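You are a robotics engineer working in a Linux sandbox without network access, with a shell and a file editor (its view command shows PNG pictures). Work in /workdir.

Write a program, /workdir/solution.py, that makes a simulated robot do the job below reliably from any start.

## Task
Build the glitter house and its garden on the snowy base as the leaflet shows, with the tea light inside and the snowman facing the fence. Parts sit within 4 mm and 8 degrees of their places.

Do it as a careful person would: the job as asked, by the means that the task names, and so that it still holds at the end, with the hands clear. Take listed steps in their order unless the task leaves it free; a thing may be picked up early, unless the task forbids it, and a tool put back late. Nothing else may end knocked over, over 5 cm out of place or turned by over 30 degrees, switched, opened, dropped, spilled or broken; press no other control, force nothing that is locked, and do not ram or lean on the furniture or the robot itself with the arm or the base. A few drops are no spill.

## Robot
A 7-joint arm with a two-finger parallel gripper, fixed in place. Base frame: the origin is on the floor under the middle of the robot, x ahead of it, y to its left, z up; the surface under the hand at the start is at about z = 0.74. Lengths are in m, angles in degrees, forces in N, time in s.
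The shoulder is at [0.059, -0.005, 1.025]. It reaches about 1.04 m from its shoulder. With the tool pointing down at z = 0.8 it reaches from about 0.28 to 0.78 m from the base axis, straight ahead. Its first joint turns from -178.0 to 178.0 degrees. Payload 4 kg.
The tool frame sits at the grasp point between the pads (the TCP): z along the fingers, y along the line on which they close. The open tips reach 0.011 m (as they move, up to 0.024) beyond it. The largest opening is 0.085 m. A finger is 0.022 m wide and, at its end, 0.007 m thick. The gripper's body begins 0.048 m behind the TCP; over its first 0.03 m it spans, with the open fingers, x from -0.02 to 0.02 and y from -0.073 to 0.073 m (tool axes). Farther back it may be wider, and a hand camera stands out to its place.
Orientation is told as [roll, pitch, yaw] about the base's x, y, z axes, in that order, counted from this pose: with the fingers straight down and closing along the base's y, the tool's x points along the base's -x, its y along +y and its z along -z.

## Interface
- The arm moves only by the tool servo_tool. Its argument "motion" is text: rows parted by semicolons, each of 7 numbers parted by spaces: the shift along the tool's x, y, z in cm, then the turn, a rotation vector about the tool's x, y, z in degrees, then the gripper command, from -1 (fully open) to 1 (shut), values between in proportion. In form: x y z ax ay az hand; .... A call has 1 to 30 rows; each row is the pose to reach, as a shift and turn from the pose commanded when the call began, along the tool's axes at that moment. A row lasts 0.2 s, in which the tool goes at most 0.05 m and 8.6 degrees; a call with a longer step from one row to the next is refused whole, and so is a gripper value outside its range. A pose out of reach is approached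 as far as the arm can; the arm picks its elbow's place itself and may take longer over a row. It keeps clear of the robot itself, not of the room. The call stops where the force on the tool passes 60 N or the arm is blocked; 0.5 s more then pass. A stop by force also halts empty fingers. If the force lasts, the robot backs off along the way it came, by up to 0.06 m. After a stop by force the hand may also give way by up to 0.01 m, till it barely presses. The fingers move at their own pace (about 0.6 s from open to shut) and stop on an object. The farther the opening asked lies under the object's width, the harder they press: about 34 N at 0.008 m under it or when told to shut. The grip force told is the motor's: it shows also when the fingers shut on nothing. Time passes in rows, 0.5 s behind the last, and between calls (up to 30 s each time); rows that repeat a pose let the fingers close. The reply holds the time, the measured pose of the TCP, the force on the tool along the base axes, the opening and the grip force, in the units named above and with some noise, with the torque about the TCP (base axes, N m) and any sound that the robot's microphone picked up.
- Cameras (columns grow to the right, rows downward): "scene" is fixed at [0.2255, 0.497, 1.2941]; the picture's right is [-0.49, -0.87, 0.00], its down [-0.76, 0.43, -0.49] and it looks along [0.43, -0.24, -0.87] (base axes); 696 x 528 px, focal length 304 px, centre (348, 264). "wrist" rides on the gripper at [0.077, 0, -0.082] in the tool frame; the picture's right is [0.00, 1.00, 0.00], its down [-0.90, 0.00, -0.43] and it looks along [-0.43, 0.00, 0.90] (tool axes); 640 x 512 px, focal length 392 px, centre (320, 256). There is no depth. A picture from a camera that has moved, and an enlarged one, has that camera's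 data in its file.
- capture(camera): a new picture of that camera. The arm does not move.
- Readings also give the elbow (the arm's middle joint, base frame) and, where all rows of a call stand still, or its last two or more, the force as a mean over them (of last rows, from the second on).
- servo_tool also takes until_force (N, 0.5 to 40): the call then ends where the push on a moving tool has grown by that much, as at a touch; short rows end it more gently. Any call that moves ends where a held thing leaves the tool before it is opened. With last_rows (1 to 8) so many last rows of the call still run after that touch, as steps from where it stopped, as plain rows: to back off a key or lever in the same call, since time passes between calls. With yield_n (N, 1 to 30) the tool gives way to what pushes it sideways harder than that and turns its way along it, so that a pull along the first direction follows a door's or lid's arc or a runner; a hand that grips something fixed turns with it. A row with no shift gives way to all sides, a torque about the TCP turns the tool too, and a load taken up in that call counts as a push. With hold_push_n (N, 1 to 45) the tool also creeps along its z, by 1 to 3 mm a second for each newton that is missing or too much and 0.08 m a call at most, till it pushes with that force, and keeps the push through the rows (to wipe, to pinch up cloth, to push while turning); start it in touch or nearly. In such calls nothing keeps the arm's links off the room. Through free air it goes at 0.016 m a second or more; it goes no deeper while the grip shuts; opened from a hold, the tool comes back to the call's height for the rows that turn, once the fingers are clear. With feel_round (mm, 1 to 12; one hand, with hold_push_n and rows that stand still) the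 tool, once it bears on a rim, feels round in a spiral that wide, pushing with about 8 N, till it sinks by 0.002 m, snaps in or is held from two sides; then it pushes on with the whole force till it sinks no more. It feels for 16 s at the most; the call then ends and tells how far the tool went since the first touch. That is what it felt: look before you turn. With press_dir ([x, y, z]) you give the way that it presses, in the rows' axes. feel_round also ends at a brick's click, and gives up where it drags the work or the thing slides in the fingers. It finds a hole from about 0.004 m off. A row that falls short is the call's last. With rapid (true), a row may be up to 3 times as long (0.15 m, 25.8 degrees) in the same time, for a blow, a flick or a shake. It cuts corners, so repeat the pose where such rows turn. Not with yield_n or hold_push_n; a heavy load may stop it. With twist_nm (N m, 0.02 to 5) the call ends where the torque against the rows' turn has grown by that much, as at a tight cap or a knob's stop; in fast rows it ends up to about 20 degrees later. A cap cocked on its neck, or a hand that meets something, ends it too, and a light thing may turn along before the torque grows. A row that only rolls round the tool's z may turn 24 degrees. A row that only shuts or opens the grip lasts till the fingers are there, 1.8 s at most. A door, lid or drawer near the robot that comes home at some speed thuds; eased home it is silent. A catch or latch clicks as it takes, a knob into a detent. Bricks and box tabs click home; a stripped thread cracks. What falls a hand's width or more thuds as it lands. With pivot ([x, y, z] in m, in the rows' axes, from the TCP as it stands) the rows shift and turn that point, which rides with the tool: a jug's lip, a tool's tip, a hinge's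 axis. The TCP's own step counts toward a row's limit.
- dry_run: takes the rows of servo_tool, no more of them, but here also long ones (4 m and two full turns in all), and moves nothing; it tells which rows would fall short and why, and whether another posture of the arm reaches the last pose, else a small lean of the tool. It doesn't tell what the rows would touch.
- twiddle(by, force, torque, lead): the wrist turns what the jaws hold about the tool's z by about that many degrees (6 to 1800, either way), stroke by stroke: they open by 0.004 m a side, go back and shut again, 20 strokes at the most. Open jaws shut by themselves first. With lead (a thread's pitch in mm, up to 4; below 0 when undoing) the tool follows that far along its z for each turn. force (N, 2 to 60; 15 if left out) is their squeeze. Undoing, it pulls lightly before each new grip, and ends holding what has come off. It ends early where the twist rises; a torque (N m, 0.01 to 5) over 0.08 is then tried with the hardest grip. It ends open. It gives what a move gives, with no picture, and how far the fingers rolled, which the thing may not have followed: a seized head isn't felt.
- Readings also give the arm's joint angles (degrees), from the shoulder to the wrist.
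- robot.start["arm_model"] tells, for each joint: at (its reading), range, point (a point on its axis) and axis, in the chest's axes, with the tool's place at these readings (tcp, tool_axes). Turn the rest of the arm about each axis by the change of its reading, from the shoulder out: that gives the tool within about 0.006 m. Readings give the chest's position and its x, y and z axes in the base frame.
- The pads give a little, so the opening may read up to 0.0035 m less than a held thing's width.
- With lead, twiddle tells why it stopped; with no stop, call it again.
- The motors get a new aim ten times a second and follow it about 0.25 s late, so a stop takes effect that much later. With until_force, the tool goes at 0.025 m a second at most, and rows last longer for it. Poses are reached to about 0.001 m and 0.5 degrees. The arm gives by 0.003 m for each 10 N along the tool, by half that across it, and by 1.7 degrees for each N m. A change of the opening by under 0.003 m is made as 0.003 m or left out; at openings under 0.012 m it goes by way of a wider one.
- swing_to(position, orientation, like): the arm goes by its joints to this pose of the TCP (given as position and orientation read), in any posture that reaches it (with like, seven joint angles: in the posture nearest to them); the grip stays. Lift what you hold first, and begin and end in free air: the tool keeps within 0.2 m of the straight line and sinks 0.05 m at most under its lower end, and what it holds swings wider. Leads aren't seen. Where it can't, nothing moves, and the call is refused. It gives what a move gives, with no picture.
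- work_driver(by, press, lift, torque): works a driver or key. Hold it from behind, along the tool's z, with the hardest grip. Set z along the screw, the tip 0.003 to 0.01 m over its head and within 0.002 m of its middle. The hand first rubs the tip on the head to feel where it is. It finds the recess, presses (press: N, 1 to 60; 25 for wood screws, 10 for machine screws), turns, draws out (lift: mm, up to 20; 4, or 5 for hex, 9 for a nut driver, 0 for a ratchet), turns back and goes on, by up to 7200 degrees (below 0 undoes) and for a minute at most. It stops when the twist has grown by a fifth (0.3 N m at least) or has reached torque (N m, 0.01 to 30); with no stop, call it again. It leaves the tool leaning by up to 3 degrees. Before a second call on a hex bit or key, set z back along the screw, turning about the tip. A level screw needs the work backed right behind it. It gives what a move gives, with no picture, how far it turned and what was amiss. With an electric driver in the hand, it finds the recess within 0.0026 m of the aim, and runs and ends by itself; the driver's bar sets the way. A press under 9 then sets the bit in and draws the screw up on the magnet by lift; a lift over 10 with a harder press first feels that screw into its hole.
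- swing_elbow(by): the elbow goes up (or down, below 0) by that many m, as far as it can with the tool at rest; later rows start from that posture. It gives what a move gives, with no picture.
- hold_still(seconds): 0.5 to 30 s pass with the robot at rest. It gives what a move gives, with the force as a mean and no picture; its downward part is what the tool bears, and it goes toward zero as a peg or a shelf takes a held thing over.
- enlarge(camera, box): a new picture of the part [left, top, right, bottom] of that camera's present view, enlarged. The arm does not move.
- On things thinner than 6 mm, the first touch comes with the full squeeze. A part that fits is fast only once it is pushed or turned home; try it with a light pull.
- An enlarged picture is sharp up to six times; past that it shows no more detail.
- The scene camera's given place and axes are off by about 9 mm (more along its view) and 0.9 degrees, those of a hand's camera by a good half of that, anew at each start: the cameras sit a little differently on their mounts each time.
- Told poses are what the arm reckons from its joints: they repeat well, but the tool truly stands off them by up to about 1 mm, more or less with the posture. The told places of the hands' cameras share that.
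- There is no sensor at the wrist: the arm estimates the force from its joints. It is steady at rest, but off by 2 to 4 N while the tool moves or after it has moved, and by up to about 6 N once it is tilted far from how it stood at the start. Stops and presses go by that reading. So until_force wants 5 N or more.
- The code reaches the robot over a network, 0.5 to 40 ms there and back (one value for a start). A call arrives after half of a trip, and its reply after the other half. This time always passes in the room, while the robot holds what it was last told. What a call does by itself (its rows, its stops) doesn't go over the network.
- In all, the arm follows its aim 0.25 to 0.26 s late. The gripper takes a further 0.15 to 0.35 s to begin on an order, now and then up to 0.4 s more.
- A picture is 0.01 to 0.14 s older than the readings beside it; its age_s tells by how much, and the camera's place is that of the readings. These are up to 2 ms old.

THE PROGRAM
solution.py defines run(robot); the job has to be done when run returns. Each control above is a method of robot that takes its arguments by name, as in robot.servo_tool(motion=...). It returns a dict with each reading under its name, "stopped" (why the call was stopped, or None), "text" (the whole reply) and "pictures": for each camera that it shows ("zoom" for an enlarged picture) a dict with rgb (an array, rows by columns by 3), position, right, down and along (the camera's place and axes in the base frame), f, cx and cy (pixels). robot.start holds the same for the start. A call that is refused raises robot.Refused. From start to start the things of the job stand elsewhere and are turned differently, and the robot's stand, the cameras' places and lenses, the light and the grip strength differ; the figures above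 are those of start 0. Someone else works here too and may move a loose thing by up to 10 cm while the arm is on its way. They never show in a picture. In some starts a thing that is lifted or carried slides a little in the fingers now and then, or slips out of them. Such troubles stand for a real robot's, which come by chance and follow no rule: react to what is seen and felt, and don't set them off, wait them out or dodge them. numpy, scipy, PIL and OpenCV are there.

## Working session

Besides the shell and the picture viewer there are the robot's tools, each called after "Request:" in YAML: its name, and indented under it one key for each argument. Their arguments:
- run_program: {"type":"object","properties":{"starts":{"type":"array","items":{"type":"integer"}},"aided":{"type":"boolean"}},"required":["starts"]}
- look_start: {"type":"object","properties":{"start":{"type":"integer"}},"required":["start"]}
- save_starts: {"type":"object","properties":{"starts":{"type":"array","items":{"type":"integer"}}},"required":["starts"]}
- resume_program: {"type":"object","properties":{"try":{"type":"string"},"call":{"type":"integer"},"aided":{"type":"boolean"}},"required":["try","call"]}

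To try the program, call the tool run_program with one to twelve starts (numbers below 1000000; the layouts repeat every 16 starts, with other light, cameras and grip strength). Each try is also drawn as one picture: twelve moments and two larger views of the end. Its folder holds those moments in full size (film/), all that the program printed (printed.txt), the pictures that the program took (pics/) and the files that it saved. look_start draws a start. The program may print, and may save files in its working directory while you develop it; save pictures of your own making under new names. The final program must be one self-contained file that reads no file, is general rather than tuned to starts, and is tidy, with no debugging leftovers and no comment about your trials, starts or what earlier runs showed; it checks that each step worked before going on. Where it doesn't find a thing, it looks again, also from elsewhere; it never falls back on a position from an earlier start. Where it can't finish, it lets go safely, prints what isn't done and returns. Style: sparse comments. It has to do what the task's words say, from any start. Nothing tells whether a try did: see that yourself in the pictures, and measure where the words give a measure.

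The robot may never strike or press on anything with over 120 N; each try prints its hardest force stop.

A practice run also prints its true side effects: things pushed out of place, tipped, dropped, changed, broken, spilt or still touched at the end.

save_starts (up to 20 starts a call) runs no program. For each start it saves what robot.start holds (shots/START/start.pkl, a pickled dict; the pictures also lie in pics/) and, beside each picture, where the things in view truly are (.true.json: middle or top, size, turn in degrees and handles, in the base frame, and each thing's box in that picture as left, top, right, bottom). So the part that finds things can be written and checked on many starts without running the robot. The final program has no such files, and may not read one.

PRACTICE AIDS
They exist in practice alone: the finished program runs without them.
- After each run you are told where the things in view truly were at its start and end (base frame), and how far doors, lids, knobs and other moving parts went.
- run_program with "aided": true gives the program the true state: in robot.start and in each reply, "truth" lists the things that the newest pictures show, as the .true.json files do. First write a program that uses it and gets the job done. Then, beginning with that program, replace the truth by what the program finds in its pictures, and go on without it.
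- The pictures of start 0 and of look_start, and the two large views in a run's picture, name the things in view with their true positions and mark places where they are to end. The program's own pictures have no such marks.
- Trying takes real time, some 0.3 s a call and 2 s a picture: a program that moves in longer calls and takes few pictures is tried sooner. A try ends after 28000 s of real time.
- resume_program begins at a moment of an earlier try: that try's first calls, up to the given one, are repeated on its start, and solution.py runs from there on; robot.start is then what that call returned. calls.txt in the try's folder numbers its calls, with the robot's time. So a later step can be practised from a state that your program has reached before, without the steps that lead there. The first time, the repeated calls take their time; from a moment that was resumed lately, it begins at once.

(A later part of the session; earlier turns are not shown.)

```bash
cd /workdir; cat src/e_bench.py src/f_plan.py
```

```text
# ---------------------------------------------------------------- what stands where

class Relief:
    """The heights over the table in 1 mm cells, widened by each of several margins."""
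    MARGINS = (1.5, 4, 8, 14)
    SIZE = 1300

    def __init__(self, bench, things):
        self.corner = bench.corner
        boards, others = np.zeros((self.SIZE,) * 2, np.float32), bench.clutter.copy()
        for thing in things:
            flat = thing.name in ('base', 'rack')
            for piece in thing.shape.pieces[:1] if flat else thing.shape.pieces:
                self.draw(boards if flat else others, piece, thing.pose)
        self.maps, done = [], 0
        for margin in self.MARGINS:
            for k in range(done, int(margin)):
                kernel = cv2.getStructuringElement(cv2.MORPH_CROSS if k % 2 else cv2.MORPH_RECT, (3, 3))
                boards, others = cv2.dilate(boards, kernel), cv2.dilate(others, kernel)
            done = int(margin)
            self.maps.append(np.maximum(np.maximum(boards, 0) + 0.4 * MM, (others + margin * MM) * (others > 0)))

    def cells(self, points):
        return np.clip(((points[:, :2] - self.corner[:2]) / MM).astype(int), 0, self.SIZE - 1)

    def draw(self, heights, piece, frame):
        cells = self.cells(apply(frame, piece.corners))
        patch = tuple(slice(a, b + 1) for a, b in zip(cells.min(0), cells.max(0)))
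        normals = piece.planes[:, :3] @ frame[:3, :3].T + 1e-9 * Z
        offsets = piece.planes[:, 3] + normals @ (self.corner - frame[:3, 3])
        z = -((np.mgrid[patch].transpose(1, 2, 0) + 0.5) * MM @ normals[:, :2].T + offsets) / normals[:, 2]
        top, bottom = z[..., normals[:, 2] > 0].min(2), z[..., normals[:, 2] < 0].max(2)
        heights[patch] = np.maximum(heights[patch], np.where(top > bottom, top, 0))

    def rises(self, points):
        """How far the points must go up to be clear by each of the margins, the widest first."""
        cells = self.cells(points) @ (self.SIZE, 1)
        return ((heights.take(cells) - points[:, 2]).max() + self.corner[2] for heights in self.maps[::-1])

    def rise(self, points):
        return next(self.rises(points))

    def crowding(self, points):
        """A cost that grows as the points come nearer to things."""
        return next((cost for cost, rise in zip((0, 0.4, 1.5, 5), self.rises(points)) if rise <= 0), np.inf)


class Bench:
    """The table and all that is known to stand on it."""
    GOOD = 0.42  # least product of fitting borders and fitting colours

    def __init__(self, base):
        self.base, self.rack, self.leaflet = Thing('base', BASE, base), None, None
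        self.parts = [Thing(name, SHAPES[name], None) for name, _, _ in STEPS]
        self.lost = set(self.parts)
        self.seats = {part: [Spot(twin, self.base, side=side) for twin in part.shape.twins(seat_of(name, socket))]
                      for part, (name, socket, side) in zip(self.parts, STEPS)}
        self.corner = base[:3, 3] - Relief.SIZE * MM / 2 * (X + Y)
        self.clutter = np.zeros((Relief.SIZE,) * 2, np.float32)
        self.top = None

    @property
    def level(self):
        return self.base.pose[2, 3]

    def things(self, but=()):
        known = [self.base, self.rack, self.leaflet] + [part for part in self.parts if part not in self.lost]
        return [thing for thing in known if thing is not None and thing not in but]

    def relief(self, but=()):
        self.corner[2] = self.level
        return Relief(self, self.things(but))

    def places(self, around=None, half=0.65, step=4 * MM, beyond=0.0):
        """Points on the table top, or on the base or rack where these cover it."""
        points = grid(self.base.pose[:2, 3] if around is None else around, half, step)
        points = points[(points @ self.top[:, :2].T + self.top[:, 2]).max(1) < beyond]
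        points = np.c_[points, np.full(len(points), self.level)]
        for thing in filter(None, (self.base, self.rack)):
            over = abs(apply(inverse(thing.pose), points))[:, :2] < thing.shape.corners.max(0)[:2]
            points[over.all(1), 2] = self.level + BOARD
        return points

    def map_top(self, views):
        """Outlines the table by its green."""
        points = grid(self.base.pose[:2, 3], 0.65, 5 * MM)
        points, side = np.c_[points, np.full(len(points), self.level)], round(len(points) ** 0.5)
        green = np.max([colour_at(view, 'table', view.project(points)) for view in views], axis=0)
        green = ndimage.binary_opening(green.reshape(side, side) > 0.6, iterations=3).ravel()
        self.top = ConvexHull(np.vstack([points[green], self.base.cloud])[:, :2]).equations

    def map_clutter(self, views):
        """Marks the room that no picture shows to be free, where unknown things stand."""
        masks = []
        for view in views:
            strange = (likeness(view.tints, 'table') < 0.1) * view.without(self.things(), 4)
            strange = cv2.morphologyEx(strange.astype(np.float32), cv2.MORPH_OPEN, np.ones((3, 3)))
            masks.append(np.dstack([strange, (1 - strange) * view.without([], 6)]))
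        places = self.places(step=3 * MM, beyond=-8 * MM)
        cells = np.clip(((places - self.corner)[:, :2] / MM).astype(int), 0, Relief.SIZE - 1)
        self.clutter[:] = 0
        for height in np.arange(5, 120, 10) * MM:
            strange, free = sum(sample(mask, view.project(places + height * Z)) for view, mask in zip(views, masks)).T
            filled = (strange > 0.9) & (free < 0.1)
            places, cells = places[filled], cells[filled]
            self.clutter[tuple(cells.T)] = height + 5 * MM
        self.clutter = cv2.erode(cv2.dilate(self.clutter, np.ones((15, 15))), np.ones((13, 13)))

    def match(self, thing, views, play, reaches=(5, 3, 2, 1.5), but=()):
        others = self.things(but)
        play = np.multiply(play, (1, 1, 1, 1, 1, thing.shape.folds < 24 or thing.tilt > 20))
        return fit(thing, views, others, play, reaches) * agreement(thing, views, others)

    def confirm(self, thing, views, play, least=GOOD):
        """Corrects a thing's pose if it is seen about where it was."""
        before = thing.local
        seen = self.match(thing, views, play) >= least
        if not seen:
            thing.local = before
        return seen

    def best(self, thing, views, guesses, play, reaches, but=()):
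        """The best match that comes of any guess, and its pose."""
        best, frame = 0, None
        for guess in guesses:
            trial = Thing(thing.name, thing.shape, guess)
            likely = self.match(trial, views, play, reaches, but=[thing, *but])
            if likely > best:
                best, frame = likely, trial.pose
            if best > 0.75:
                break
        return best, frame

    def find_leaflet(self, views):
        """Finds the leaflet that leans back behind the base; without it, it counts as clutter."""
        page = LEAFLET.skin[LEAFLET.normals[:, 2] > 0.5][::12]
        maps = [cv2.blur((likeness(view.tints, 'paper') - likeness(view.tints, 'table') - 0.15) * view.free, (9, 9))
                for view in views]

        def cover(rot, places):
            points = places[:, None] + page @ rot.T
            return sum(sample(image, view.project(points)).sum(1) for view, image in zip(views, maps))

        middle = self.base.pose[:3, 3]
        places, guesses = np.insert(grid(middle, 0.36, 0.018), 2, self.level, axis=1), []
        for yaw in np.degrees(np.arctan2(-middle[0], middle[1])) + np.arange(-60, 61, 4):
            scores = cover(turn(Z, yaw), places)
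            guesses.append((scores.max(), spin(yaw, places[scores.argmax()])))
        trials = [Thing('leaflet', LEAFLET, guess) for _, guess in sorted(guesses, key=lambda pair: -pair[0])[:3]]
        trials = [trial for trial in trials if fit(trial, views, [], (30, 30, 0, 0, 0, 5), (30, 14, 8, 5, 3)) > 0.3]
        self.leaflet = max(trials, key=lambda trial: cover(trial.pose[:3, :3], trial.pose[None, :3, 3]), default=None)

    def racked(self):
        return [part for part in self.parts if part.holder is self.rack is not None and part not in self.lost]

    def find_rack(self, views, places=None):
        """Finds the rack together with its panels: among `places`, or else where it was."""
        if self.rack is None:
            load = list(zip(RACKED, RACK_SLOTS))
        else:
            load = [(part.name, part.local) for part in self.racked()]
        shape = Shape(RACK.pieces + [Piece(piece.colour, apply(slot, piece.corners) / MM)
                                     for name, slot in load for piece in SHAPES[name].pieces], spacing=5)
        but = [self.rack] + self.racked()
        if places is None:
            guesses, reaches = [self.rack.pose], (5, 3, 2)
        else:
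            masks = [view.without(self.things(but)) for view in views]
            places = np.c_[places[:, :2], np.full(len(places), self.level)]
            guesses, reaches = hunt(shape, views, masks, places, resting(shape, UPRIGHT), 4, 2), (10, 6, 4, 3)
        likely, frame = self.best(Thing('rack', shape, None), views, guesses, (8, 8, 0, 0, 0, 4), reaches, but)
        if likely < self.GOOD:
            return False
        if self.rack is None:
            self.rack = Thing('rack', RACK, frame)
            for name, slot in load[::-1]:
                part = next(part for part in self.parts if part.name == name and part in self.lost)
                part.put(frame @ slot, self.rack)
                self.lost.remove(part)
        self.rack.put(frame)
        return True

    def sockets(self, part):
        """A part's seats and, for a panel, the other empty slots of the rack and the base."""
        slots = []
        if part.shape.panel:
            slots = [(slot, self.rack, 2) for slot in RACK_SLOTS if self.rack]
            slots += [(self.seats[other][0].local, self.base, 3) for other in self.parts if other.shape.panel]
        spots = [Spot(slot @ spin(yaw), holder, cost) for slot, holder, cost in slots for yaw in (0, 180)]
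        taken = [other.pose[:3, 3] for other in self.things([part, self.base, self.rack])]
        return self.seats[part] + [spot for spot in spots if all(norm(spot.pose[:3, 3] - at) > 0.015 for at in taken)]

    def lodge(self, part):
        """Ties a part to the socket in which it stands, if any."""
        part.put(part.pose)
        for spot in self.sockets(part):
            distance, degrees = part.off(spot.pose)
            if distance < 3.5 * MM and degrees < 7:
                part.put(min(part.shape.twins(spot.pose), key=lambda twin: gap(twin, part.pose)[1]), spot.holder)
                break

    def seated(self, part):
        distance, degrees = part.off(self.seats[part][0].pose) if part not in self.lost else (np.inf, np.inf)
        return part.holder is self.base and distance < MM and degrees < 1

    def guesses(self, part, views, places):
        """Poses to try, with the play of their fit: in a socket, standing, lying, and leaning on something."""
        shape, others = part.shape, self.things([part])
        sockets = [spot.pose for spot in self.sockets(part)[::shape.folds if shape.folds == 24 else 1]]
        yield ([frame for frame in sockets if agreement(Thing('', shape, frame), views, others) > 0.4],
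               (1, 1, 0.5, 1, 1, 1.5))
        masks = [view.without(self.things([part, self.base, self.rack]), 1) for view in views]
        standing = [] if shape.panel else hunt(shape, views, masks, places, resting(shape, UPRIGHT), 8, 1)
        yield standing, (5, 5, 0, 0, 0, 10)
        yield hunt(shape, views, masks, places, resting(shape, shape.rests()), 5, 4), (5, 5, 0.2, 0.7, 0.7, 10)
        levels = np.arange(-6 * MM, shape.radius + 0.03, 6 * MM)
        places = (places[::2] + levels[:, None, None] * Z).reshape(-1, 3)
        yield hunt(shape, views, masks, places, tumbled(shape), 2, 10), (5, 5, 5, 12, 12, 12)

    def find(self, part, views, places, least, kinds=4):
        """Looks for a part among `places`, by so many kinds of guesses; returns how well it matches, or 0."""
        best, choice = 0, None
        for toll, (guesses, play) in zip((0, 0.02, 0.04, 0.1)[:kinds], self.guesses(part, views, places)):
            likely, frame = self.best(part, views, guesses, play, (8, 6, 4, 3, 2, 2))
            if likely * (1 - toll) > best:
                best, choice = likely * (1 - toll), frame
            if best > 0.75:
                break
        if best < least:
            return 0
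        part.put(choice)
        self.lost.discard(part)
        if part.name == 'snowman':
            turn_to_nose(part, views)
        self.lodge(part)
        return best

    def amiss(self, views):
        """The parts that the pictures show not to be where they were; those under the roof are left alone."""
        roof = [part.name for part in self.parts].index('roof')
        parts = self.parts[roof if self.seated(self.parts[roof]) else 0:]
        seen = [(part, *showing(part, views, self.things())) for part in parts if part not in self.lost]
        return [part for part, total, count in seen if count > 60 and total < 0.3 * count]


def turn_to_nose(snowman, views):
    """Turns the snowman's model so that its nose lies on orange; says whether the nose was seen."""
    nose = snowman.shape.pieces[-1].skin(0.7 * MM)[0]
    frames = [snowman.pose @ spin(yaw) for yaw in range(0, 360, 6)]
    scores = np.zeros(len(frames))
    for view in views:
        for k, frame in enumerate(frames):
            places = apply(frame, nose)
            seen = cast(view.eye, unit(places - view.eye), [Thing('', snowman.shape, frame)] + view.hand)[2] == 'carrot'
            red, green, blue = (sample(view.rgb, view.project(places[seen])) * view.camera.gain * (1.12, 1, 1.1)).T
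            scores[k] += np.clip(np.minimum((red - green) / 15, (green - blue) / 20), 0, 1).sum() / len(nose)
    if scores.max() > 0.15:
        snowman.put(frames[scores.argmax()], snowman.holder)
    return scores.max() > 0.15


# ---------------------------------------------------------------- choosing grips and ways

def lean_cost(tools):
    lean = np.degrees(np.arccos(np.clip(-tools[..., 2, 2], -1, 1)))
    return np.where(lean < 73, (lean / 25) ** 1.5, np.inf)


class Planner:
    def __init__(self, arm, bench):
        self.arm, self.bench = arm, bench

    def strain(self, tool, hold, relief):
        """The cost of having the hand at a pose: for its lean, reach, last joint and room."""
        arm = self.arm
        slack, inner = arm.slack(shifted(tool, 0.09 * Z)), norm((arm.wrist(tool) - arm.shoulder)[:2])
        roll, bend, winding = arm.posture(tool)
        if slack < 0.01 or inner < 0.22 or roll > 80 or not 18 < abs(bend) < 112:
            return np.inf
        cost = lean_cost(tool) + max(0.03 - slack, 0) * 40 + max(0.3 - inner, 0) * 20
        cost += max(abs(winding + 180) - 155, 0) / 40 + max(roll - 60, 0) / 30 + max(35 - bend, bend - 100, 0) / 20
        return cost + relief.crowding(hold.room(tool))

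    def best_spot(self, tool, hold, spots, relief):
        """The cost of the best spot for a part that has the tool at this pose in its frame, and that spot."""
        tools, best = np.array([spot.pose for spot in spots]).reshape(-1, 4, 4) @ tool, (np.inf, None)
        least = lean_cost(tools) + [spot.cost for spot in spots]
        for k in np.argsort(least):
            if least[k] >= best[0]:
                break
            cost = self.strain(tools[k], hold, relief) + spots[k].cost
            if cost < best[0]:
                best = (cost, spots[k])
        return best

    def grasp(self, shape, frame, spots, relief, shunned=(), placing=None):
        """The best way to take a shape from a pose to one of the spots: cost, hold, and the pose's twin for it."""
        starts, placing = [frame], {} if placing is None else placing
        if shape.folds == 24 and frame[2, 2] < 0.97:
            level = unit(np.cross(Z, frame[:3, 2]) + 1e-6 * Y)
            frame = pose(frame[:3, 3], np.c_[np.cross(level, frame[:3, 2]), level, frame[:3, 2]])
            starts = [frame @ spin(yaw) for yaw in range(-30, 31, 15)]
        elif shape.folds == 24:
            starts = shape.twins(frame)[:12]
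        ways = holds(shape)
        tools = np.array(starts)[:, None] @ np.array([hold.tool for hold in ways])
        costs = [hold.cost for hold in ways] + np.where(abs(tools[..., 2, 1]) < 0.75, 10 * abs(tools[..., 2, 1]), np.inf)
        for other in shunned:
            costs += 2 * ((tools[..., :3, :3] * other[:3, :3]).sum((-1, -2)) > 2.95)
        ends = np.array([spot.pose for spot in spots])[:, None] @ np.array([hold.tool for hold in ways])
        least = costs + lean_cost(tools) + lean_cost(ends).min(0)
        best = (np.inf, None, None)
        for j, k in zip(*np.unravel_index(np.argsort(least, None), least.shape)):
            if least[j, k] >= best[0]:
                break
            hold, cost = ways[k], costs[j, k] + self.strain(tools[j, k], ways[k], relief)
            if cost < best[0]:
                if hold not in placing:
                    placing[hold] = self.best_spot(hold.tool, hold, spots, relief)
                there, spot = placing[hold]
                if spot is not None:
                    winding = self.arm.winding(spot.pose @ hold.tool) - self.arm.winding(tools[j, k])
                    best = min(best, (cost + there + abs(winding) / 600, hold, starts[j]), key=lambda way: way[0])
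        return best

    def clearings(self, part, relief, count):
        """Free places on the table, handy for the arm and near the part, each with a cost."""
        room = np.vstack([circle(radius, 24) for radius in np.linspace(0, part.shape.radius + 0.012, 6)])
        room = np.insert(room, 2, 2 * MM, axis=1)
        places = [place for place in self.bench.places(step=0.025, beyond=-0.07)
                  if place[2] == self.bench.level and relief.rise(place + room) < 0]
        costs = [abs(norm((place - self.arm.shoulder)[:2]) - 0.52) * 10 + norm(place - part.middle) * 3
                 for place in places]
        return [(places[k], costs[k]) for k in np.argsort(costs)[:count]]

    def stands(self, part, relief):
        """Where a part can be stood up, to be gripped afresh."""
        if part.shape.panel:
            return [spot for spot in self.bench.sockets(part) if part.off(spot.pose)[0] > 3 * MM]
        return [Spot(spin(yaw, place), cost=cost) for place, cost in self.clearings(part, relief, 5)
                for yaw in range(0, 360, 30)]

    def beds(self, part, relief):
        """Where and how a part can be laid down so that it can be stood up from there."""
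        stands, placing, beds = self.stands(part, relief), {}, []
        for place, _ in self.clearings(part, relief, 7)[::3] if stands else ():
            for attitude in resting(part.shape, part.shape.rests())[::3]:
                frame = shifted(attitude, place)
                cost = self.grasp(part.shape, frame, stands, relief, placing=placing)[0]
                if cost < np.inf:
                    beds += [Spot(twin, cost=cost) for twin in part.shape.twins(frame)]
        return beds

    def destinations(self, part, relief):
        """Lists of spots for a part, the most wanted first."""
        if part.tilt < 30:
            yield self.bench.seats[part]
        yield self.stands(part, relief)
        if part.shape.folds > 1:
            yield self.bench.seats[part]
        yield self.beds(part, relief)

    def plan(self, part, shunned):
        """The hold for a part's next move, and the spots that it may go to."""
        relief = self.bench.relief([part])
        for spots in filter(None, self.destinations(part, relief)):
            _, hold, start = self.grasp(part.shape, part.pose, spots, relief, shunned)
            if hold is not None:
                part.put(start, part.holder)
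                return hold, spots
        raise Setback('the hand has no room or reach to take it')

    def raise_clear(self, way, points, relief):
        """The least height at which a way keeps the points clear, and the way at that height."""
        height = min(way[0][2, 3], way[-1][2, 3])
        for _ in range(6):
            raised = [self.arm.within_reach(shifted(p, max(height - p[2, 3], 0) * Z), 0.008) for p in way]
            rises = [relief.rise(apply(p, points)) for p in raised]
            if max(rises) <= 0:
                return height, raised
            height = max(height, *(p[2, 3] + rise for p, rise in zip(raised, rises) if rise > 0)) + 3 * MM
        return np.inf, None

    def route(self, goal, points, relief):
        """Up, over and down to the goal as low as is clear, bending toward the robot if that is much lower."""
        arm = self.arm
        start, goal = arm.pose, arm.within_reach(goal, 0.008)
        straight = [start] + arm.line_to(goal, 0.02)
        inward = unit((arm.shoulder - straight[len(straight) // 2][:3, 3]) * (1, 1, 0))
        bulge, routes = np.sin(np.linspace(0, np.pi, len(straight))), []
        for bend in (0, 0.08, 0.16):
            bent = [shifted(p, inward * bend * b) for p, b in zip(straight, bulge)]
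            height, way = self.raise_clear(bent, points, relief)
            routes.append((height + 0.4 * bend, way))
            if height < self.bench.level + 0.2:
                break
        way = min(routes, key=lambda route: route[0])[1]
        if way is None:
            raise Setback('there is no clear way')
        return arm.line(start, way[0], 0.015) + way + way[-1:] + arm.line(way[-1], goal, 0.02)
```

```bash
cd /workdir; cat src/g_job.py
```

```text
# ---------------------------------------------------------------- the job

# Where to try a part that does not go in: mm along and across the pads, and degrees about the vertical.
TRIES = [(0, 0, 0), (0, 0, 0), (2, 0, 0), (-2, 0, 0), (0, 1.5, 0), (0, -1.5, 0), (4, 0, 0), (-4, 0, 0)]
SQUARE_TRIES = [(0, 0, 0), (0, 0, 3.5), (0, 0, -3.5), (0, 0, 7), (0, 0, -7)] + TRIES[2:6]


class Builder:
    def __init__(self, robot):
        self.robot, self.arm, self.camera = robot, Arm(robot), Camera()
        self.bench = self.planner = self.load = None
        self.hold, self.tried = None, np.eye(4)
        self.failures = (Setback, robot.Refused, ValueError)

    # ---- looking

    def look(self):
        picture = self.robot.capture(camera='wrist')['pictures']['wrist']
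        return View(picture, self.camera, self.arm.pose, self.arm.opening)

    def look_high(self, tool):
        """A picture from high above the table, where nothing stands in the way."""
        self.arm.follow([self.arm.within_reach(p) for p in self.arm.line_to(tool, 0.04)])
        return self.look()

    def look_at(self, place, turned, distance, pitch=10):
        """A picture of a place, with the hand turned so far against the arm's plane."""
        tool = self.arm.within_reach(view_pose(place, self.arm.bearing(place) + turned, pitch, distance))
        self.travel(self.clear_of(tool))
        return self.look()

    def look_round(self, place, distance):
        return [self.look_at(place, turned, distance) for turned in (-270, -150, -30)]

    def sweep(self, bearing, level, turns, radius=0.58):
        for by in turns:
            place = np.r_[self.arm.shoulder[:2], level] + turn(Z, bearing + by) @ X * radius
            yield self.look_high(view_pose(place, bearing + by - 15, 10, 0.42))

    def find_base(self):
        """Finds the base in the room camera's picture, or else by sweeping the hand camera round."""
        arm, level = self.arm, TABLE_GUESS
        scene = View(self.robot.start['pictures']['scene'], Camera())
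        hints = [frame[:3, 3] for frame, likely in spot_base(scene, level, (0.2, 0), 0.8) if likely > 0.55]
        hints += [np.r_[arm.shoulder[:2], level] + turn(Z, by) @ X * 0.56 for by in (45, 20, -5, -30, -55, -80, 70, 95)]
        for place in hints:
            try:
                arm.swing(arm.within_reach(view_pose(place, arm.bearing(place) - 25, 12, 0.38)))
            except self.robot.Refused:
                continue
            view = self.look()
            frame, likely = spot_base(view, level, place, 0.2)[0]
            if likely > 0.45:
                frame, share = fit_base([view], frame, (9, 7, 5, 4, 3), calibrate=True)
                if share > 0.4:
                    return frame, view
        raise Setback('the base was not found')

    def calibrate(self, views, reaches):
        self.bench.base.local, share = fit_base(views, self.bench.base.pose, reaches, calibrate=True)
        for view in views:
            view.refresh()
        return share

    def survey(self):
        frame, view = self.find_base()
        bench = self.bench = Bench(frame)
        self.planner = Planner(self.arm, bench)
        bearing = self.arm.bearing(frame[:3, 3])
        views = [view, *self.sweep(bearing, bench.level, (30, 10, -12, -34, -54))]
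        balance(views)
        self.calibrate(views, (9, 7, 5, 4, 3, 2))
        bench.map_top(views)
        bench.find_leaflet(views)
        bench.map_clutter(views)
        middle = bench.base.pose[:3, 3] + BOARD * Z
        views += [self.look_at(middle, turned, distance, pitch)
                  for turned, distance, pitch in ((-190, 0.27, 18), (-100, 0.24, 8), (-20, 0.24, -12))]
        if self.calibrate(views, (5, 4, 3, 2, 2)) < 0.5:
            raise Setback('the hand camera could not be calibrated on the base')
        for radius in (0.42, 0.72, None):
            if bench.rack is None:
                bench.find_rack(views, bench.places(step=0.01))
            places = bench.places()
            for part in sorted(bench.lost, key=lambda part: (-part.shape.radius, part.name)):
                if not part.shape.panel:
                    bench.find(part, views, places, least=0.28, kinds=2)
            if not bench.lost or radius is None:
                break
            self.travel(shifted(self.arm.pose, 0.15 * Z))
            views += self.sweep(bearing, bench.level, (45, 20, -5, -30, -55, -75), radius)
            bench.map_top(views)
        bench.map_clutter(views)

    def recheck_base(self, view):
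        """Refits the base in a picture; says whether it is where it was."""
        bench = self.bench
        frame, share = fit_base([view], bench.base.pose, (4, 3, 2, 2), bench.things([bench.base]))
        if share > 0.45:
            bench.base.put(frame)
        return share > 0.45

    def refind_base(self):
        bench = self.bench
        for turned in (-25, -90, -160):
            view = self.look_at(bench.base.pose[:3, 3], turned, 0.36)
            for frame, _ in spot_base(view, bench.level, bench.base.pose[:2, 3], 0.25):
                before = bench.base.pose
                bench.base.put(frame)
                bench.base.put(fit_base([view], frame, (8, 6, 4), bench.things([bench.base]))[0])
                if self.recheck_base(view):
                    return
                bench.base.put(before)
        raise Setback('the base was not found again')

    def search(self, part):
        """Looks for a part that is not where it was, first close by, then all over the table.

        Returns how well it matches. Its neighbours are looked for too, if they have been knocked aside.
        """
        bench, arm = self.bench, self.arm
        around = np.r_[(bench.base if part.local is None else part).middle[:2], bench.level]
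        self.withdraw()
        arm.asked = WIDEST
        for everywhere in (False, True):
            bench.lost.add(part)
            if everywhere:
                self.travel(shifted(arm.pose, 0.1 * Z))
                views = list(self.sweep(arm.bearing(bench.base.middle), bench.level, (35, 15, -5, -25, -45, -65)))
            else:
                views = self.look_round(around, 0.3)
            if part.shape.panel and not bench.find_rack(views):
                bench.find_rack(views, bench.places(bench.rack and bench.rack.middle, 0.15 if bench.rack else 0.65, 0.01))
            places = bench.places(step=5 * MM) if everywhere else bench.places(around, 0.16)
            for _ in range(2):
                if not bench.find(part, views, places, least=0.04, kinds=3):
                    break
                place = part.middle
                close = self.look_round(place, 0.19)
                likely = bench.find(part, close, bench.places(place, 0.035), least=0.25)
                if likely:
                    for other in bench.amiss(close):
                        bench.find(other, close + views, bench.places(other.middle, 0.12), Bench.GOOD, kinds=3)
                    return likely
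                bench.lost.add(part)
                places = places[norm((places - place)[:, :2]) > 0.04]
        raise Setback('it was not found')

    def recheck(self, thing, view, least=Bench.GOOD):
        """Refits a thing, and what holds it; says whether it is about where it was."""
        bench = self.bench
        if thing is bench.base:
            return self.recheck_base(view)
        if thing is bench.rack:
            return bench.find_rack([view])
        if thing.holder is not None:
            self.recheck(thing.holder, view)
            return bench.confirm(thing, [view], (0.7, 0.7, 0, 0, 0, 0.7), least)
        return bench.confirm(thing, [view], (4, 4, 0, 0, 0, 6) if thing.tilt < 1 else (3, 3, 0, 0, 0, 4), least)

    # ---- moving

    def points(self):
        hand = hand_cloud(round(max(self.arm.opening, self.arm.asked) / MM))
        return hand if self.load is None else np.vstack([hand, apply(self.load.local, self.load.shape.cloud)])

    def clear_of(self, tool, way=Z):
        """The pose moved up this way as far as needed to be well clear of everything."""
        relief, points = self.bench.relief([self.load]), self.points()
        for _ in range(3):
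            tool = shifted(tool, max(relief.rise(apply(tool, points)) + MM, 0) * way / way[2])
        return tool

    def go(self, poses, **options):
        """Follows poses; a stop is a setback unless it was asked for, and so is losing the load."""
        arm, part = self.arm, self.load
        stopped = arm.follow(poses, **options)
        if part is not None and 'left the tool' in (stopped or ''):
            arm.fingers(arm.asked)
        if part is not None and arm.opening < arm.asked + MM:
            part.put(part.pose)
            self.bench.lost.add(part)
            self.load = None
            raise Setback('it slipped out of the fingers')
        if stopped and 'until_force' not in options:
            raise Setback(stopped)
        return stopped

    def travel(self, goal):
        arm = self.arm
        way = self.planner.route(goal, self.points(), self.bench.relief([self.load]))
        self.go(way)
        arm.raise_elbow()
        if gap(arm.pose, way[-1])[0] > 8 * MM or gap(arm.pose, way[-1])[1] > 8:
            raise Setback('the arm fell short of a pose')

    def feel(self, goal, step=6 * MM, force=8):
        """Moves slowly to a pose; says whether something stopped the hand short of it."""
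        stopped = self.go(self.arm.line(self.arm.pose, goal, step), until_force=force)
        return bool(stopped) and gap(self.arm.pose, goal)[0] > 1.5 * MM

    def lift(self, by):
        self.go(self.arm.line(self.arm.pose, shifted(self.arm.pose, by * Z), 4 * MM))

    def settle(self, goal):
        """Takes out what a longer move has left over."""
        for least in (0.3, 0.7):
            distance, degrees = gap(self.arm.pose, goal)
            if distance < least * MM and degrees < least or self.feel(goal):
                break

    def withdraw(self):
        """Takes the empty hand up and out from among the things."""
        arm = self.arm
        self.go(arm.line(arm.pose, arm.within_reach(self.clear_of(arm.pose, way_out(arm.pose)), 0.008), 0.012))

    def untwist(self):
        """Brings the arm back to its usual posture, high over the table."""
        arm = self.arm
        if arm.twisted:
            self.withdraw()
            self.go([arm.within_reach(p) for p in arm.line(arm.pose, shifted(arm.pose, 0.2 * Z), 0.02)])
            bearing = arm.bearing(arm.pose[:3, 3])
            arm.swing(tool_pose(arm.shoulder + turn(Z, bearing) @ X * 0.4, bearing - 120))

    # ---- picking

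    def approach(self, part, shunned):
        """Brings the open hand over the part and makes sure of its pose.

        Returns the hold, the spots to go to, and how well the part must match between the fingers.
        """
        bench, least = self.bench, Bench.GOOD
        for _ in range(5):
            if part in bench.lost:
                least = min(least, self.search(part)) * 0.6
                if bench.seated(part):
                    return None
            hold, spots = self.planner.plan(part, shunned)
            before, self.arm.asked = part.pose, hold.opening
            self.tried = before @ hold.tool
            self.travel(self.clear_of(before @ hold.tool, way_out(before @ hold.tool)))
            view = self.look()
            if not self.recheck(part, view, least):
                bench.lost.add(part)
                continue
            if part.name == 'snowman' and part.tilt < 30:
                self.find_face(part, [view])
            distance, degrees = gap(before, part.pose)
            if distance < 4 * MM and degrees < 7 and gap(self.arm.pose, view.hand[0].pose)[0] < MM:
                return hold, spots, least / 2
        raise Setback('it does not stay put')

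    def find_face(self, snowman, views):
        for turned in (-90, -210, -330, None):
            before = snowman.pose
            if turn_to_nose(snowman, views):
                self.bench.confirm(snowman, views, (1, 1, 0, 0, 0, 5), 0.2)
                if gap(before, snowman.pose)[1] < 7:
                    snowman.put(before, snowman.holder)
                return
            if turned is not None:
                views.append(self.look_at(snowman.middle, turned, 0.2, 18))
        raise Setback('its nose was not seen')

    def close_on(self, part, hold):
        """Closes the fingers: hard on rigid parts, and on the soft trees just enough for a steady grip."""
        arm, width = self.arm, hold.grip.width
        if not part.shape.soft:
            arm.fingers(max(width - 5 * MM, 0))
            return arm.squeeze > 8 and arm.asked + MM < arm.opening < width + 2.5 * MM
        for _ in range(3):
            arm.fingers(width - 3.4 * MM)
            if arm.opening > arm.asked + 2.2 * MM:
                return True
            width = arm.opening
            arm.fingers(hold.opening)
        return False

    def pick(self, part, hold, least):
        arm, tool = self.arm, part.pose @ hold.tool
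        way = way_out(tool)
        self.settle(shifted(tool, way / way[2] * (arm.pose[2, 3] - tool[2, 3])))
        if self.feel(tool):
            raise Setback('the fingers met something on the way down')
        if not self.bench.confirm(part, [self.look()], (2, 2, 0, 0, 0, 1), least):
            raise Setback('it is not between the fingers')
        tool = part.pose @ hold.tool
        self.settle(tool)
        if not self.close_on(part, hold):
            raise Setback('the fingers did not get hold of it')
        along = apply(inverse(arm.pose), tool[:3, 3]) * (1, 0, 1)
        part.holder, part.local = arm, pose(along) @ inverse(hold.tool)
        self.load, self.hold = part, hold
        self.lift(0.016)

    # ---- placing

    def measure_load(self, view, doubt=False):
        """Finds how the part sits in the fingers, in case it has slid or turned."""
        part, y = self.load, self.arm.pose[:3, 1]
        others, across = self.bench.things([part]), unit(np.cross(y, Z))
        pads = apply(self.arm.pose, apply(inverse(self.hold.tool), self.hold.grip.centre))
        about, start = pose(pads, np.c_[across, y, np.cross(across, y)]), part.pose
        swing, roll = 0.4 if part.shape.panel and not doubt else 3, 2 if part.name == 'snowman' else 0.5
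        play = (1 if doubt else 0.5, 0.3, 3, roll, swing, roll)

        def trial(down, swung):
            part.put(shifted(about, -down * MM * Z) @ pose(rot=turn(Y, swung)) @ inverse(about) @ start, self.arm)
            share = fit(part, [view], others, play, (7, 4, 3, 2, 1.5), about)
            return share, explained(part, view, others), part.local

        share, area, local = trial(0, 0)
        if share < 0.55 or doubt:
            trials = [trial(down, swung) for down in (0, 8) for swung in (0, -12, 12, -30, 30, -55, 55)]
            best = max(trials, key=lambda result: result[0] * result[1])
            if best[0] > max(share, 0.5) and best[1] > 1.15 * area:
                share, area, local = best
        part.local = local
        if share < 0.3:
            part.put(start, self.arm)

    def put_in(self, spots, doubt=False):
        """Carries the load to the best of the spots and lowers it in by feel; returns that spot."""
        arm, part, bench = self.arm, self.load, self.bench

        def choose(spots):
            cost, spot = self.planner.best_spot(inverse(part.local), self.hold, spots, bench.relief([part]))
            if cost == np.inf:
                raise Setback('there is no room for the hand')
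            return spot

        def tool(height, aside=0, yaw=0):
            middle = apply(spot.pose, part.shape.middle * Z)
            return spin(yaw, middle + height * Z + aside) @ shifted(spot.pose, -middle) @ inverse(part.local)

        def look(doubt):
            view = self.look()
            self.measure_load(view, doubt)
            return spot.holder is None or self.recheck(spot.holder, view)

        spot = choose(spots)
        for _ in range(4):
            side = bench.base.pose[:3, :3] @ spot.side
            self.travel(self.clear_of(tool(DEPTH + 0.012, side)))
            if not look(doubt) and spot.holder is bench.base:
                self.refind_base()
            elif gap(arm.pose, tool(0))[1] < 8 and norm((arm.pose - tool(0, side))[:2, 3]) < 8 * MM:
                break
            spot = choose(spots)
        if arm.pose[2, 3] > tool(DEPTH + 0.022)[2, 3]:
            self.settle(tool(arm.pose[2, 3] - tool(0)[2, 3], side))
            if self.feel(tool(DEPTH + 0.008, side)):
                self.lift(0.008)
            look(False)
        for along, across, yaw in (SQUARE_TRIES if part.name in ('snowman', 'present') else TRIES):
            aside = (unit(np.cross(arm.pose[:3, 1], Z)) * along + arm.pose[:3, 1] * across) * MM
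            self.settle(tool(DEPTH + 3 * MM, aside, yaw))
            self.feel(tool(-MM, aside, yaw), 1.5 * MM, 6 if part.shape.soft else 8)
            look(False)
            if arm.pose[2, 3] < tool(4.5 * MM)[2, 3]:
                return spot
            self.lift(tool(DEPTH + 6 * MM)[2, 3] - arm.pose[2, 3])
            look(True)
            if gap(arm.pose, tool(0))[1] > 15:
                raise Setback('it turned in the fingers')
        raise Setback('it does not go in')

    def let_go(self, spot=None):
        part, self.load = self.load, None
        part.put(part.pose)
        self.arm.fingers(self.hold.opening - 3 * MM)
        if spot is None:
            self.bench.lost.add(part)
        else:
            part.put(spot.pose, spot.holder)
        self.withdraw()

    def check(self, part):
        """Looks from two sides at how a part has come to sit."""
        bench, views = self.bench, [self.look()]
        self.recheck_base(views[0])
        winding = self.arm.winding(self.arm.pose)
        views.append(self.look_at(part.middle, winding + (60 if winding < -180 else -60), 0.19, 0))
        if bench.confirm(part, views, (1.5, 1.5, 4, 3, 3, 3), 0.3):
            bench.lodge(part)
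        if not bench.seated(part):
            bench.lost.add(part)

    def move(self, part, shunned):
        """Takes a part to its seat, or to where it can be gripped better."""
        self.untwist()
        choice = self.approach(part, shunned)
        if choice is not None:
            (hold, spots, least), fallen = choice, part.tilt > 10
            self.pick(part, hold, least)
            self.let_go(self.put_in(spots, doubt=fallen))
            if self.bench.seated(part):
                self.check(part)

    def put_down(self):
        """Frees the hand after a setback: the load is stood up somewhere, or else laid down as it is held."""
        arm, part = self.arm, self.load
        if part is None:
            return arm.fingers(max(arm.opening + 8 * MM, arm.asked))
        relief = self.bench.relief([part])
        try:
            stands = [spot for spot in self.planner.stands(part, relief) if spot not in self.bench.seats[part]]
            return self.let_go(self.put_in(stands))
        except self.failures:
            if self.load is None:
                return None
        for place, _ in self.planner.clearings(part, relief, 1):
            self.travel(self.clear_of(shifted(arm.pose, place - part.middle)))
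        self.feel(shifted(arm.pose, (self.bench.level - part.cloud[:, 2].min() - 2 * MM) * Z), 3 * MM, 6)
        return self.let_go()

    def inspect(self):
        """Looks the work over; a part that is amiss is looked for, so that it can be set right."""
        bench = self.bench
        self.arm.asked = WIDEST
        views = self.look_round(bench.base.middle, 0.28)
        if not self.recheck_base(views[-1]):
            self.refind_base()
        for part in bench.amiss(views):
            self.search(part)

    def undone(self):
        return [part for part in self.bench.parts if not self.bench.seated(part)]

    def build(self):
        self.survey()
        shunned, tries = defaultdict(list), Counter()
        while self.undone():
            part = self.undone()[0]
            tries[part] += 1
            if tries[part] > 8:
                raise Setback(f'the {part.name} could not be put in place')
            try:
                self.move(part, shunned[part])
                if not self.undone():
                    self.inspect()
            except self.failures as failure:
                print(f'{part.name}: {failure}')
                shunned[part].append(self.tried)
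                with suppress(*self.failures):
                    self.put_down()

    def stand_back(self):
        if self.load is not None:
            self.let_go()
        self.withdraw()
        self.travel(shifted(self.arm.pose, 0.06 * Z))


def run(robot):
    builder = Builder(robot)
    try:
        builder.build()
    except builder.failures as failure:
        print(f'Stopped: {failure}')
    if builder.bench is None:
        print('Nothing is built.')
        return
    with suppress(*builder.failures):
        builder.stand_back()
    undone = [part.name for part in builder.undone()]
    print('Not in place: ' + ', '.join(undone) if undone else 'The house and its garden are built.')
```

```bash
cd /workdir; cat dev/hook.py; cat dev/drop_b.py; cat dev/ed.py; cat dev/rl.py; cat dev/h2.py; cat dev/calls.py
```

```text
# ======== development overlay (not part of the final program)
import time as _time, pickle as _pickle, traceback as _tb
_NAMES={'battery tea light':'tea light','picket fence':'fence','snowman figure':'snowman','model lamp post':'lamp post','tiny present':'present','red roof':'roof','snowy base':'base','wall stand':'rack'}
_LOG=open('dev.txt','w'); _VIEWS=[]; _CALLS=[]; _B=[]; _FINDS=[]
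_DROP={'names':(),'seed':0,'at':None,'done':set(),'span':(0.5,11),'go_on':False}
def _p(*a): print(*a,file=_LOG,flush=True)
def _f(v,n=1): return '['+' '.join(f'{x:.{n}f}' for x in np.ravel(v))+']'
class _Robot:
    def __init__(s,r): s.r=r; s.start=r.start; s.Refused=r.Refused; s.n=0; s.truth=r.start.get('truth',[]); s.t=0
    def call(s,k,**a):
        s.n+=1; o=getattr(s.r,k)(**a); s.truth=o.get('truth',s.truth); s.t=o.get('time',s.t)
        _CALLS.append((s.n,k,{x:o.get(x) for x in ('time','position','orientation','contact_force','opening','finger_force','joint angles','elbow','stopped')},o.get('truth'),o['text'][:300] if k=='swing_elbow' else ''))
        if o.get('stopped'): _p(f'      #{s.n} {"touch" if "as much as" in o["stopped"] else "STOP "+o["stopped"][:70]} F',_f(o.get('contact_force',0)))
        return o
    def __getattr__(s,k):
        def g(**a):
            b=_B[0]
            if k=='servo_tool' and b.load is not None and _DROP['at'] is not None:
                rows=[r.split() for r in a['motion'].split(';')]; j=int(_DROP['at']/.2); _DROP['at']-=.2*len(rows)
                if j<len(rows):
                    _DROP['at']=None; _DROP['done'].add(b.load); h=rows[0][6]; rows=rows[:j+3]
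                    for r in rows[j:]: r[6]='%.3f'%max(float(h)-2*.014/.085,-1)
                    s.call(k,motion='; '.join(' '.join(r) for r in rows+rows[-1:]*2))
                    o=s.call(k,motion='; '.join(['0 0 0 0 0 0 '+h]*4)); _p(f'   DROP #{s.n} at',_f(apply(inverse(b.bench.base.pose),np.array(o['position']))*1000,0)); return dict(o,stopped='left the tool')
            return s.call(k,**a)
        return g
def _err(b,t):
    c=[u for u in b.robot.truth if _NAMES.get(u['name'],u['name'])==t.name]
    if not c or t.local is None: return '-'
    m=apply(t.pose,t.shape.middle*(0,0,1)); u=min(c,key=lambda u:norm(u['centre']-m))
    k=360/t.shape.folds
    return _f((m-u['centre'])*1000)+f" yaw {0 if k==15 or t.tilt>30 else (yaw_of(t.pose)-u['yaw']+k/2)%k-k/2:.1f} tilt {t.tilt:.1f}/{u.get('tilt')}"
def _wrap(cls,name,after):
    f=getattr(cls,name)
    def g(self,*a,**k):
        t=_time.process_time()
        try: o=f(self,*a,**k)
        except Setback as e: _p(f'   !{name}: {e}'); raise
        except Exception as e: _p('   !!',_tb.format_exc()[-400:]); raise
        after(self,o,_time.process_time()-t,*a); return o
    setattr(cls,name,g)
def _look(s,o,t): _VIEWS.append((s.robot.n,o.hand[0].pose,s.arm.opening,[(x.name,x.pose) for x in s.bench.things()] if s.bench else [],s.robot.truth,s.load and (s.load.name,s.load.local))); o.n=s.robot.n
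_wrap(Builder,'look',_look)
_wrap(Builder,'survey',lambda s,o,t:_p(f'survey #{s.robot.n} {t:.0f}s mount',_f(s.camera.mount[:3,3]*1000),'lost',[p.name for p in s.bench.lost],'leaflet',s.bench.leaflet is not None,_err(s,s.bench.base)))
_wrap(Builder,'approach',lambda s,o,t,part,*a:_p(f'{part.name} #{s.robot.n} t={s.robot.t:.0f} q {_Q[0]:.2f}',o and f'lean {angle((part.pose@o[0].tool)[:3,2],-Z):.0f} grip {_f(o[0].grip.centre*1000,0)} to {"seat" if o[1] is s.bench.seats[part] else "stand" if o[1][0].pose[2,2]>.9 else "bed"}',_err(s,part)))
def _closed(s,o,t,part,h):
    _p(f'   close {o} q {_Q[0]:.2f} {s.arm.asked*1000:.1f}/{s.arm.opening*1000:.1f}/{h.grip.width*1000:.1f} {s.arm.squeeze}N',_err(s,part))
    _DROP['at']=_DROP['rng'].uniform(*_DROP['span']) if part.name in _DROP['names'] and part not in _DROP['done'] else None
_wrap(Builder,'close_on',_closed)
_wrap(Builder,'recheck_base',lambda s,o,t,*a:o or _p(f'   base? #{s.robot.n}',_err(s,s.bench.base)))
_wrap(Builder,'check',lambda s,o,t,part,*a:_p(f'   sits {s.bench.seated(part)} q {_Q[0]:.2f}',_err(s,part)))
_wrap(Builder,'search',lambda s,o,t,part,*a:_p(f'   search #{s.robot.n} cpu {t:.0f} q {o:.2f} at',_f(apply(inverse(s.bench.base.pose),part.middle)*1000,0),_err(s,part)))
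_wrap(Builder,'put_in',lambda s,o,t,*a:_p(f'   in #{s.robot.n} lean {angle(s.arm.pose[:3,2],-Z):.0f} off %.1f %.1f'%tuple(np.multiply(s.load.off(o.pose),(1000,1)))))
_wrap(Builder,'move',lambda *a:0); _wrap(Builder,'put_down',lambda *a:0); _wrap(Builder,'inspect',lambda s,*a:_p(f'inspected #{s.robot.n}'))
_Q=[0]
_wrap(Bench,'match',lambda s,o,t,*a:_Q.__setitem__(0,o))
_wrap(Bench,'confirm',lambda s,o,t,th,*a:o or _p(f'   confirm fails {th.name} #{_B[0].robot.n} {_Q[0]:.2f}'))
_wrap(Bench,'amiss',lambda s,o,t,*a:o and _p('   amiss',[p.name for p in o]))
_wrap(Bench,'find',lambda s,o,t,part,views,places,*a:_B[0].robot.n>30 and (_FINDS.append((s.parts.index(part),[v.n for v in views],places.mean(0),len(places),o,part.pose if o else None)),_p(f'     find {part.name} #{views[-1].n} {t:.0f}s {o:.2f}',_err(_B[0],part) if o else '')))
_fit=fit; _S=[]
def fit(*a,**k): o=_fit(*a,**k); _S.append(o); return o
_ml=Builder.measure_load
def _measure(s,view,*a,**k):
    b=s.load.pose; _S.clear(); _ml(s,view,*a,**k); y=s.arm.pose[:3,1]; R=np.c_[unit(np.cross(y,Z)),y,Z]
    _p(f'   load #{s.robot.n} s {_S[0]:.2f}/{max(_S):.2f} moved',_f((s.load.pose[:3,3]-b[:3,3])@R*1000),_f(rotvec(s.load.pose[:3,:3]@b[:3,:3].T)@R),'err',_err(s,s.load))
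Builder.measure_load=_measure
_undone=Builder.undone; _SKIP=[]; _build=Builder.build; _survey=Builder.survey
def _go_on(s):
    while True:
        try: return _build(s)
        except Setback as e:
            if not _DROP['go_on'] or s.bench is None or not s.undone(): raise
            _p('GIVE UP',e); _SKIP.append(s.undone()[0]); Builder.survey=lambda s:0
            if s.bench.parts.index(_SKIP[-1])<5: _SKIP.append(s.bench.parts[5])
Builder.undone=lambda s:[p for p in _undone(s) if p not in _SKIP]
Builder.build=_go_on
_run=run
def run(robot):
    r=_Robot(robot); t=_time.time(); i=Builder.__init__; _DROP['rng']=np.random.default_rng(_DROP['seed']+int(abs(robot.start['position'][0])*1e4))
    def init(s,x): i(s,x); _B.append(s)
    Builder.__init__=init
    try: _run(r)
    finally:
        _p(f'end #{r.n} sim {r.t:.0f}s real {_time.time()-t:.0f}s cpu {_time.process_time():.0f}s')
        b=_B[0]; _pickle.dump((_VIEWS,b.camera.mount,b.camera.gain),open('views.pkl','wb')); _pickle.dump(_CALLS,open('calls.pkl','wb')); _pickle.dump(_FINDS,open('finds.pkl','wb'))
_DROP.update(names=tuple(SHAPES),go_on=True)
class F:
    def __init__(s,n): import glob; s.p=glob.glob(f'/workdir/src/{n}_*.py')[0]; s.s=open(s.p).read()
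    def rep(s,a,b):
        assert s.s.count(a)==1,(s.s.count(a),a)
        s.s=s.s.replace(a,b); open(s.p,'w').write(s.s); return s
    def between(s,a,b,new):
        i=s.s.index(a); j=s.s.index(b,i) if b else len(s.s); s.s=s.s[:i]+new+s.s[j:]; open(s.p,'w').write(s.s); return s
import sys,time,pickle,json,os; sys.path.insert(0,'/workdir/build')
from sol import *
from PIL import Image
np.set_printoptions(precision=1,suppress=True,linewidth=200)
NAMES={'battery tea light':'tea light','picket fence':'fence','snowman figure':'snowman','model lamp post':'lamp post','tiny present':'present','red roof':'roof','snowy base':'base','wall stand':'rack'}
ALL=dict(SHAPES,base=BASE,rack=RACK,leaflet=LEAFLET)
class Run:
    def __init__(s,d):
        import glob
        s.d=sorted(glob.glob(f"/workdir/runs/{d}*"),key=len)[0]; L,m,g=pickle.load(open(s.d+'/views.pkl','rb'))
        s.L={l[0]:l for l in L}; s.P=sorted([(int(os.path.basename(f).split('_')[0]),f[:-5],json.load(open(f))) for f in glob.glob(s.d+'/pics/*_wrist.json')],key=lambda a:a[0]); s.cam=Camera(); s.cam.mount,s.cam.gain=m,g
    def get(s,n):
        _,tool,op,things,truth=s.L[n][:5]
        k=list(s.L).index(n)+1
        _,f,p=min(s.P,key=lambda a:norm(a[2]['position']-apply(tool,CAMERA_AT))//.001+abs(s.P.index(a)-k)*1e-3); p=dict(p)
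        assert norm(p['position']-apply(tool,CAMERA_AT))<.002
        p['rgb']=np.array(Image.open(f+'.png').convert('RGB'))
        return View(p,s.cam,tool,op),[Thing(a,ALL[a],b) for a,b in things],truth
def draw(v,things,sc=1,only=None):
    im=cv2.resize(np.clip(v.rgb*1.3,0,255).astype(np.uint8),None,fx=sc,fy=sc,interpolation=cv2.INTER_CUBIC)
    for t in only or things:
        p,n,c=outline(v,t,things)
        for u in v.project(apply(t.pose,p)): cv2.circle(im,tuple(((u+.5)*sc-.5).round().astype(int).tolist()),0,(255,255,0),-1)
    return im
def crop(v,im,t,sc,h=110):
    c=((v.project(t.middle)+.5)*sc).astype(int); im=cv2.copyMakeBorder(im,*[h*sc]*4,cv2.BORDER_CONSTANT); return im[c[1]:c[1]+2*h*sc,c[0]:c[0]+2*h*sc]
def show(name,im): Image.fromarray(np.clip(im,0,255).astype(np.uint8)).save('/workdir/pics/'+name)
def tile(ims,n):
    ims=list(ims); ims+=[ims[0]*0]*(-len(ims)%n); return np.vstack([np.hstack(ims[i:i+n]) for i in range(0,len(ims),n)])
from rl import *
R=Run(sys.argv[1]); ims=[]; H=int(os.environ.get('H',110)); sc=int(os.environ.get('S',1))
for a in sys.argv[2:]:
    n,name=a.split(':'); n=int(n); n=min(R.L,key=lambda k:abs(k-n)); v,th,tr=R.get(n)
    c=[u for u in tr if name in u['name']]; c=sorted(c,key=lambda u:norm(u['centre']-v.hand[0].pose[:3,3]))
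    ts=sorted([x for x in th if name in x.name],key=lambda x:norm(x.middle-v.hand[0].pose[:3,3]))[:1]
    t=Thing('',SHAPES['present'],pose(np.array(c[0]['centre'])-.014*Z)) if c else ts[0]
    im=crop(v,draw(v,th,sc,ts or th[:1]),t,sc,H).copy(); im=cv2.resize(im,(2*H*sc,)*2) if im.size else np.zeros((2*H*sc,2*H*sc,3),np.uint8)
    cv2.putText(im,str(n),(3,14),0,.5,(255,255,255)); ims.append(im)
show('a.png',tile(ims,int(os.environ.get('C',5))))
import sys,pickle,glob,numpy as np
C=pickle.load(open(sorted(glob.glob(f"/workdir/runs/{sys.argv[1]}*/calls.pkl"),key=len)[0],'rb')); name=sys.argv[4] if len(sys.argv)>4 else '?'
for n,k,r,T,txt in C:
    if int(sys.argv[2])<=n<=int(sys.argv[3]):
        t=[u for u in T or [] if name in u['name']]; t=min(t,key=lambda u:np.linalg.norm(np.array(u['centre'])-(r['position'] or 0))) if t else None
        print(n,k[:5],r['time'],r['position'] and (np.array(r['position'])*1000).round(1).tolist(),r['contact_force'],r['opening'] and round(r['opening']*1000,1),r['finger_force'],(r['stopped'] or '')[15:45],t and ((np.array(t['centre'])*1000).round().astype(int).tolist(),t['tilt'],t['size'][2]),txt[:100])
```

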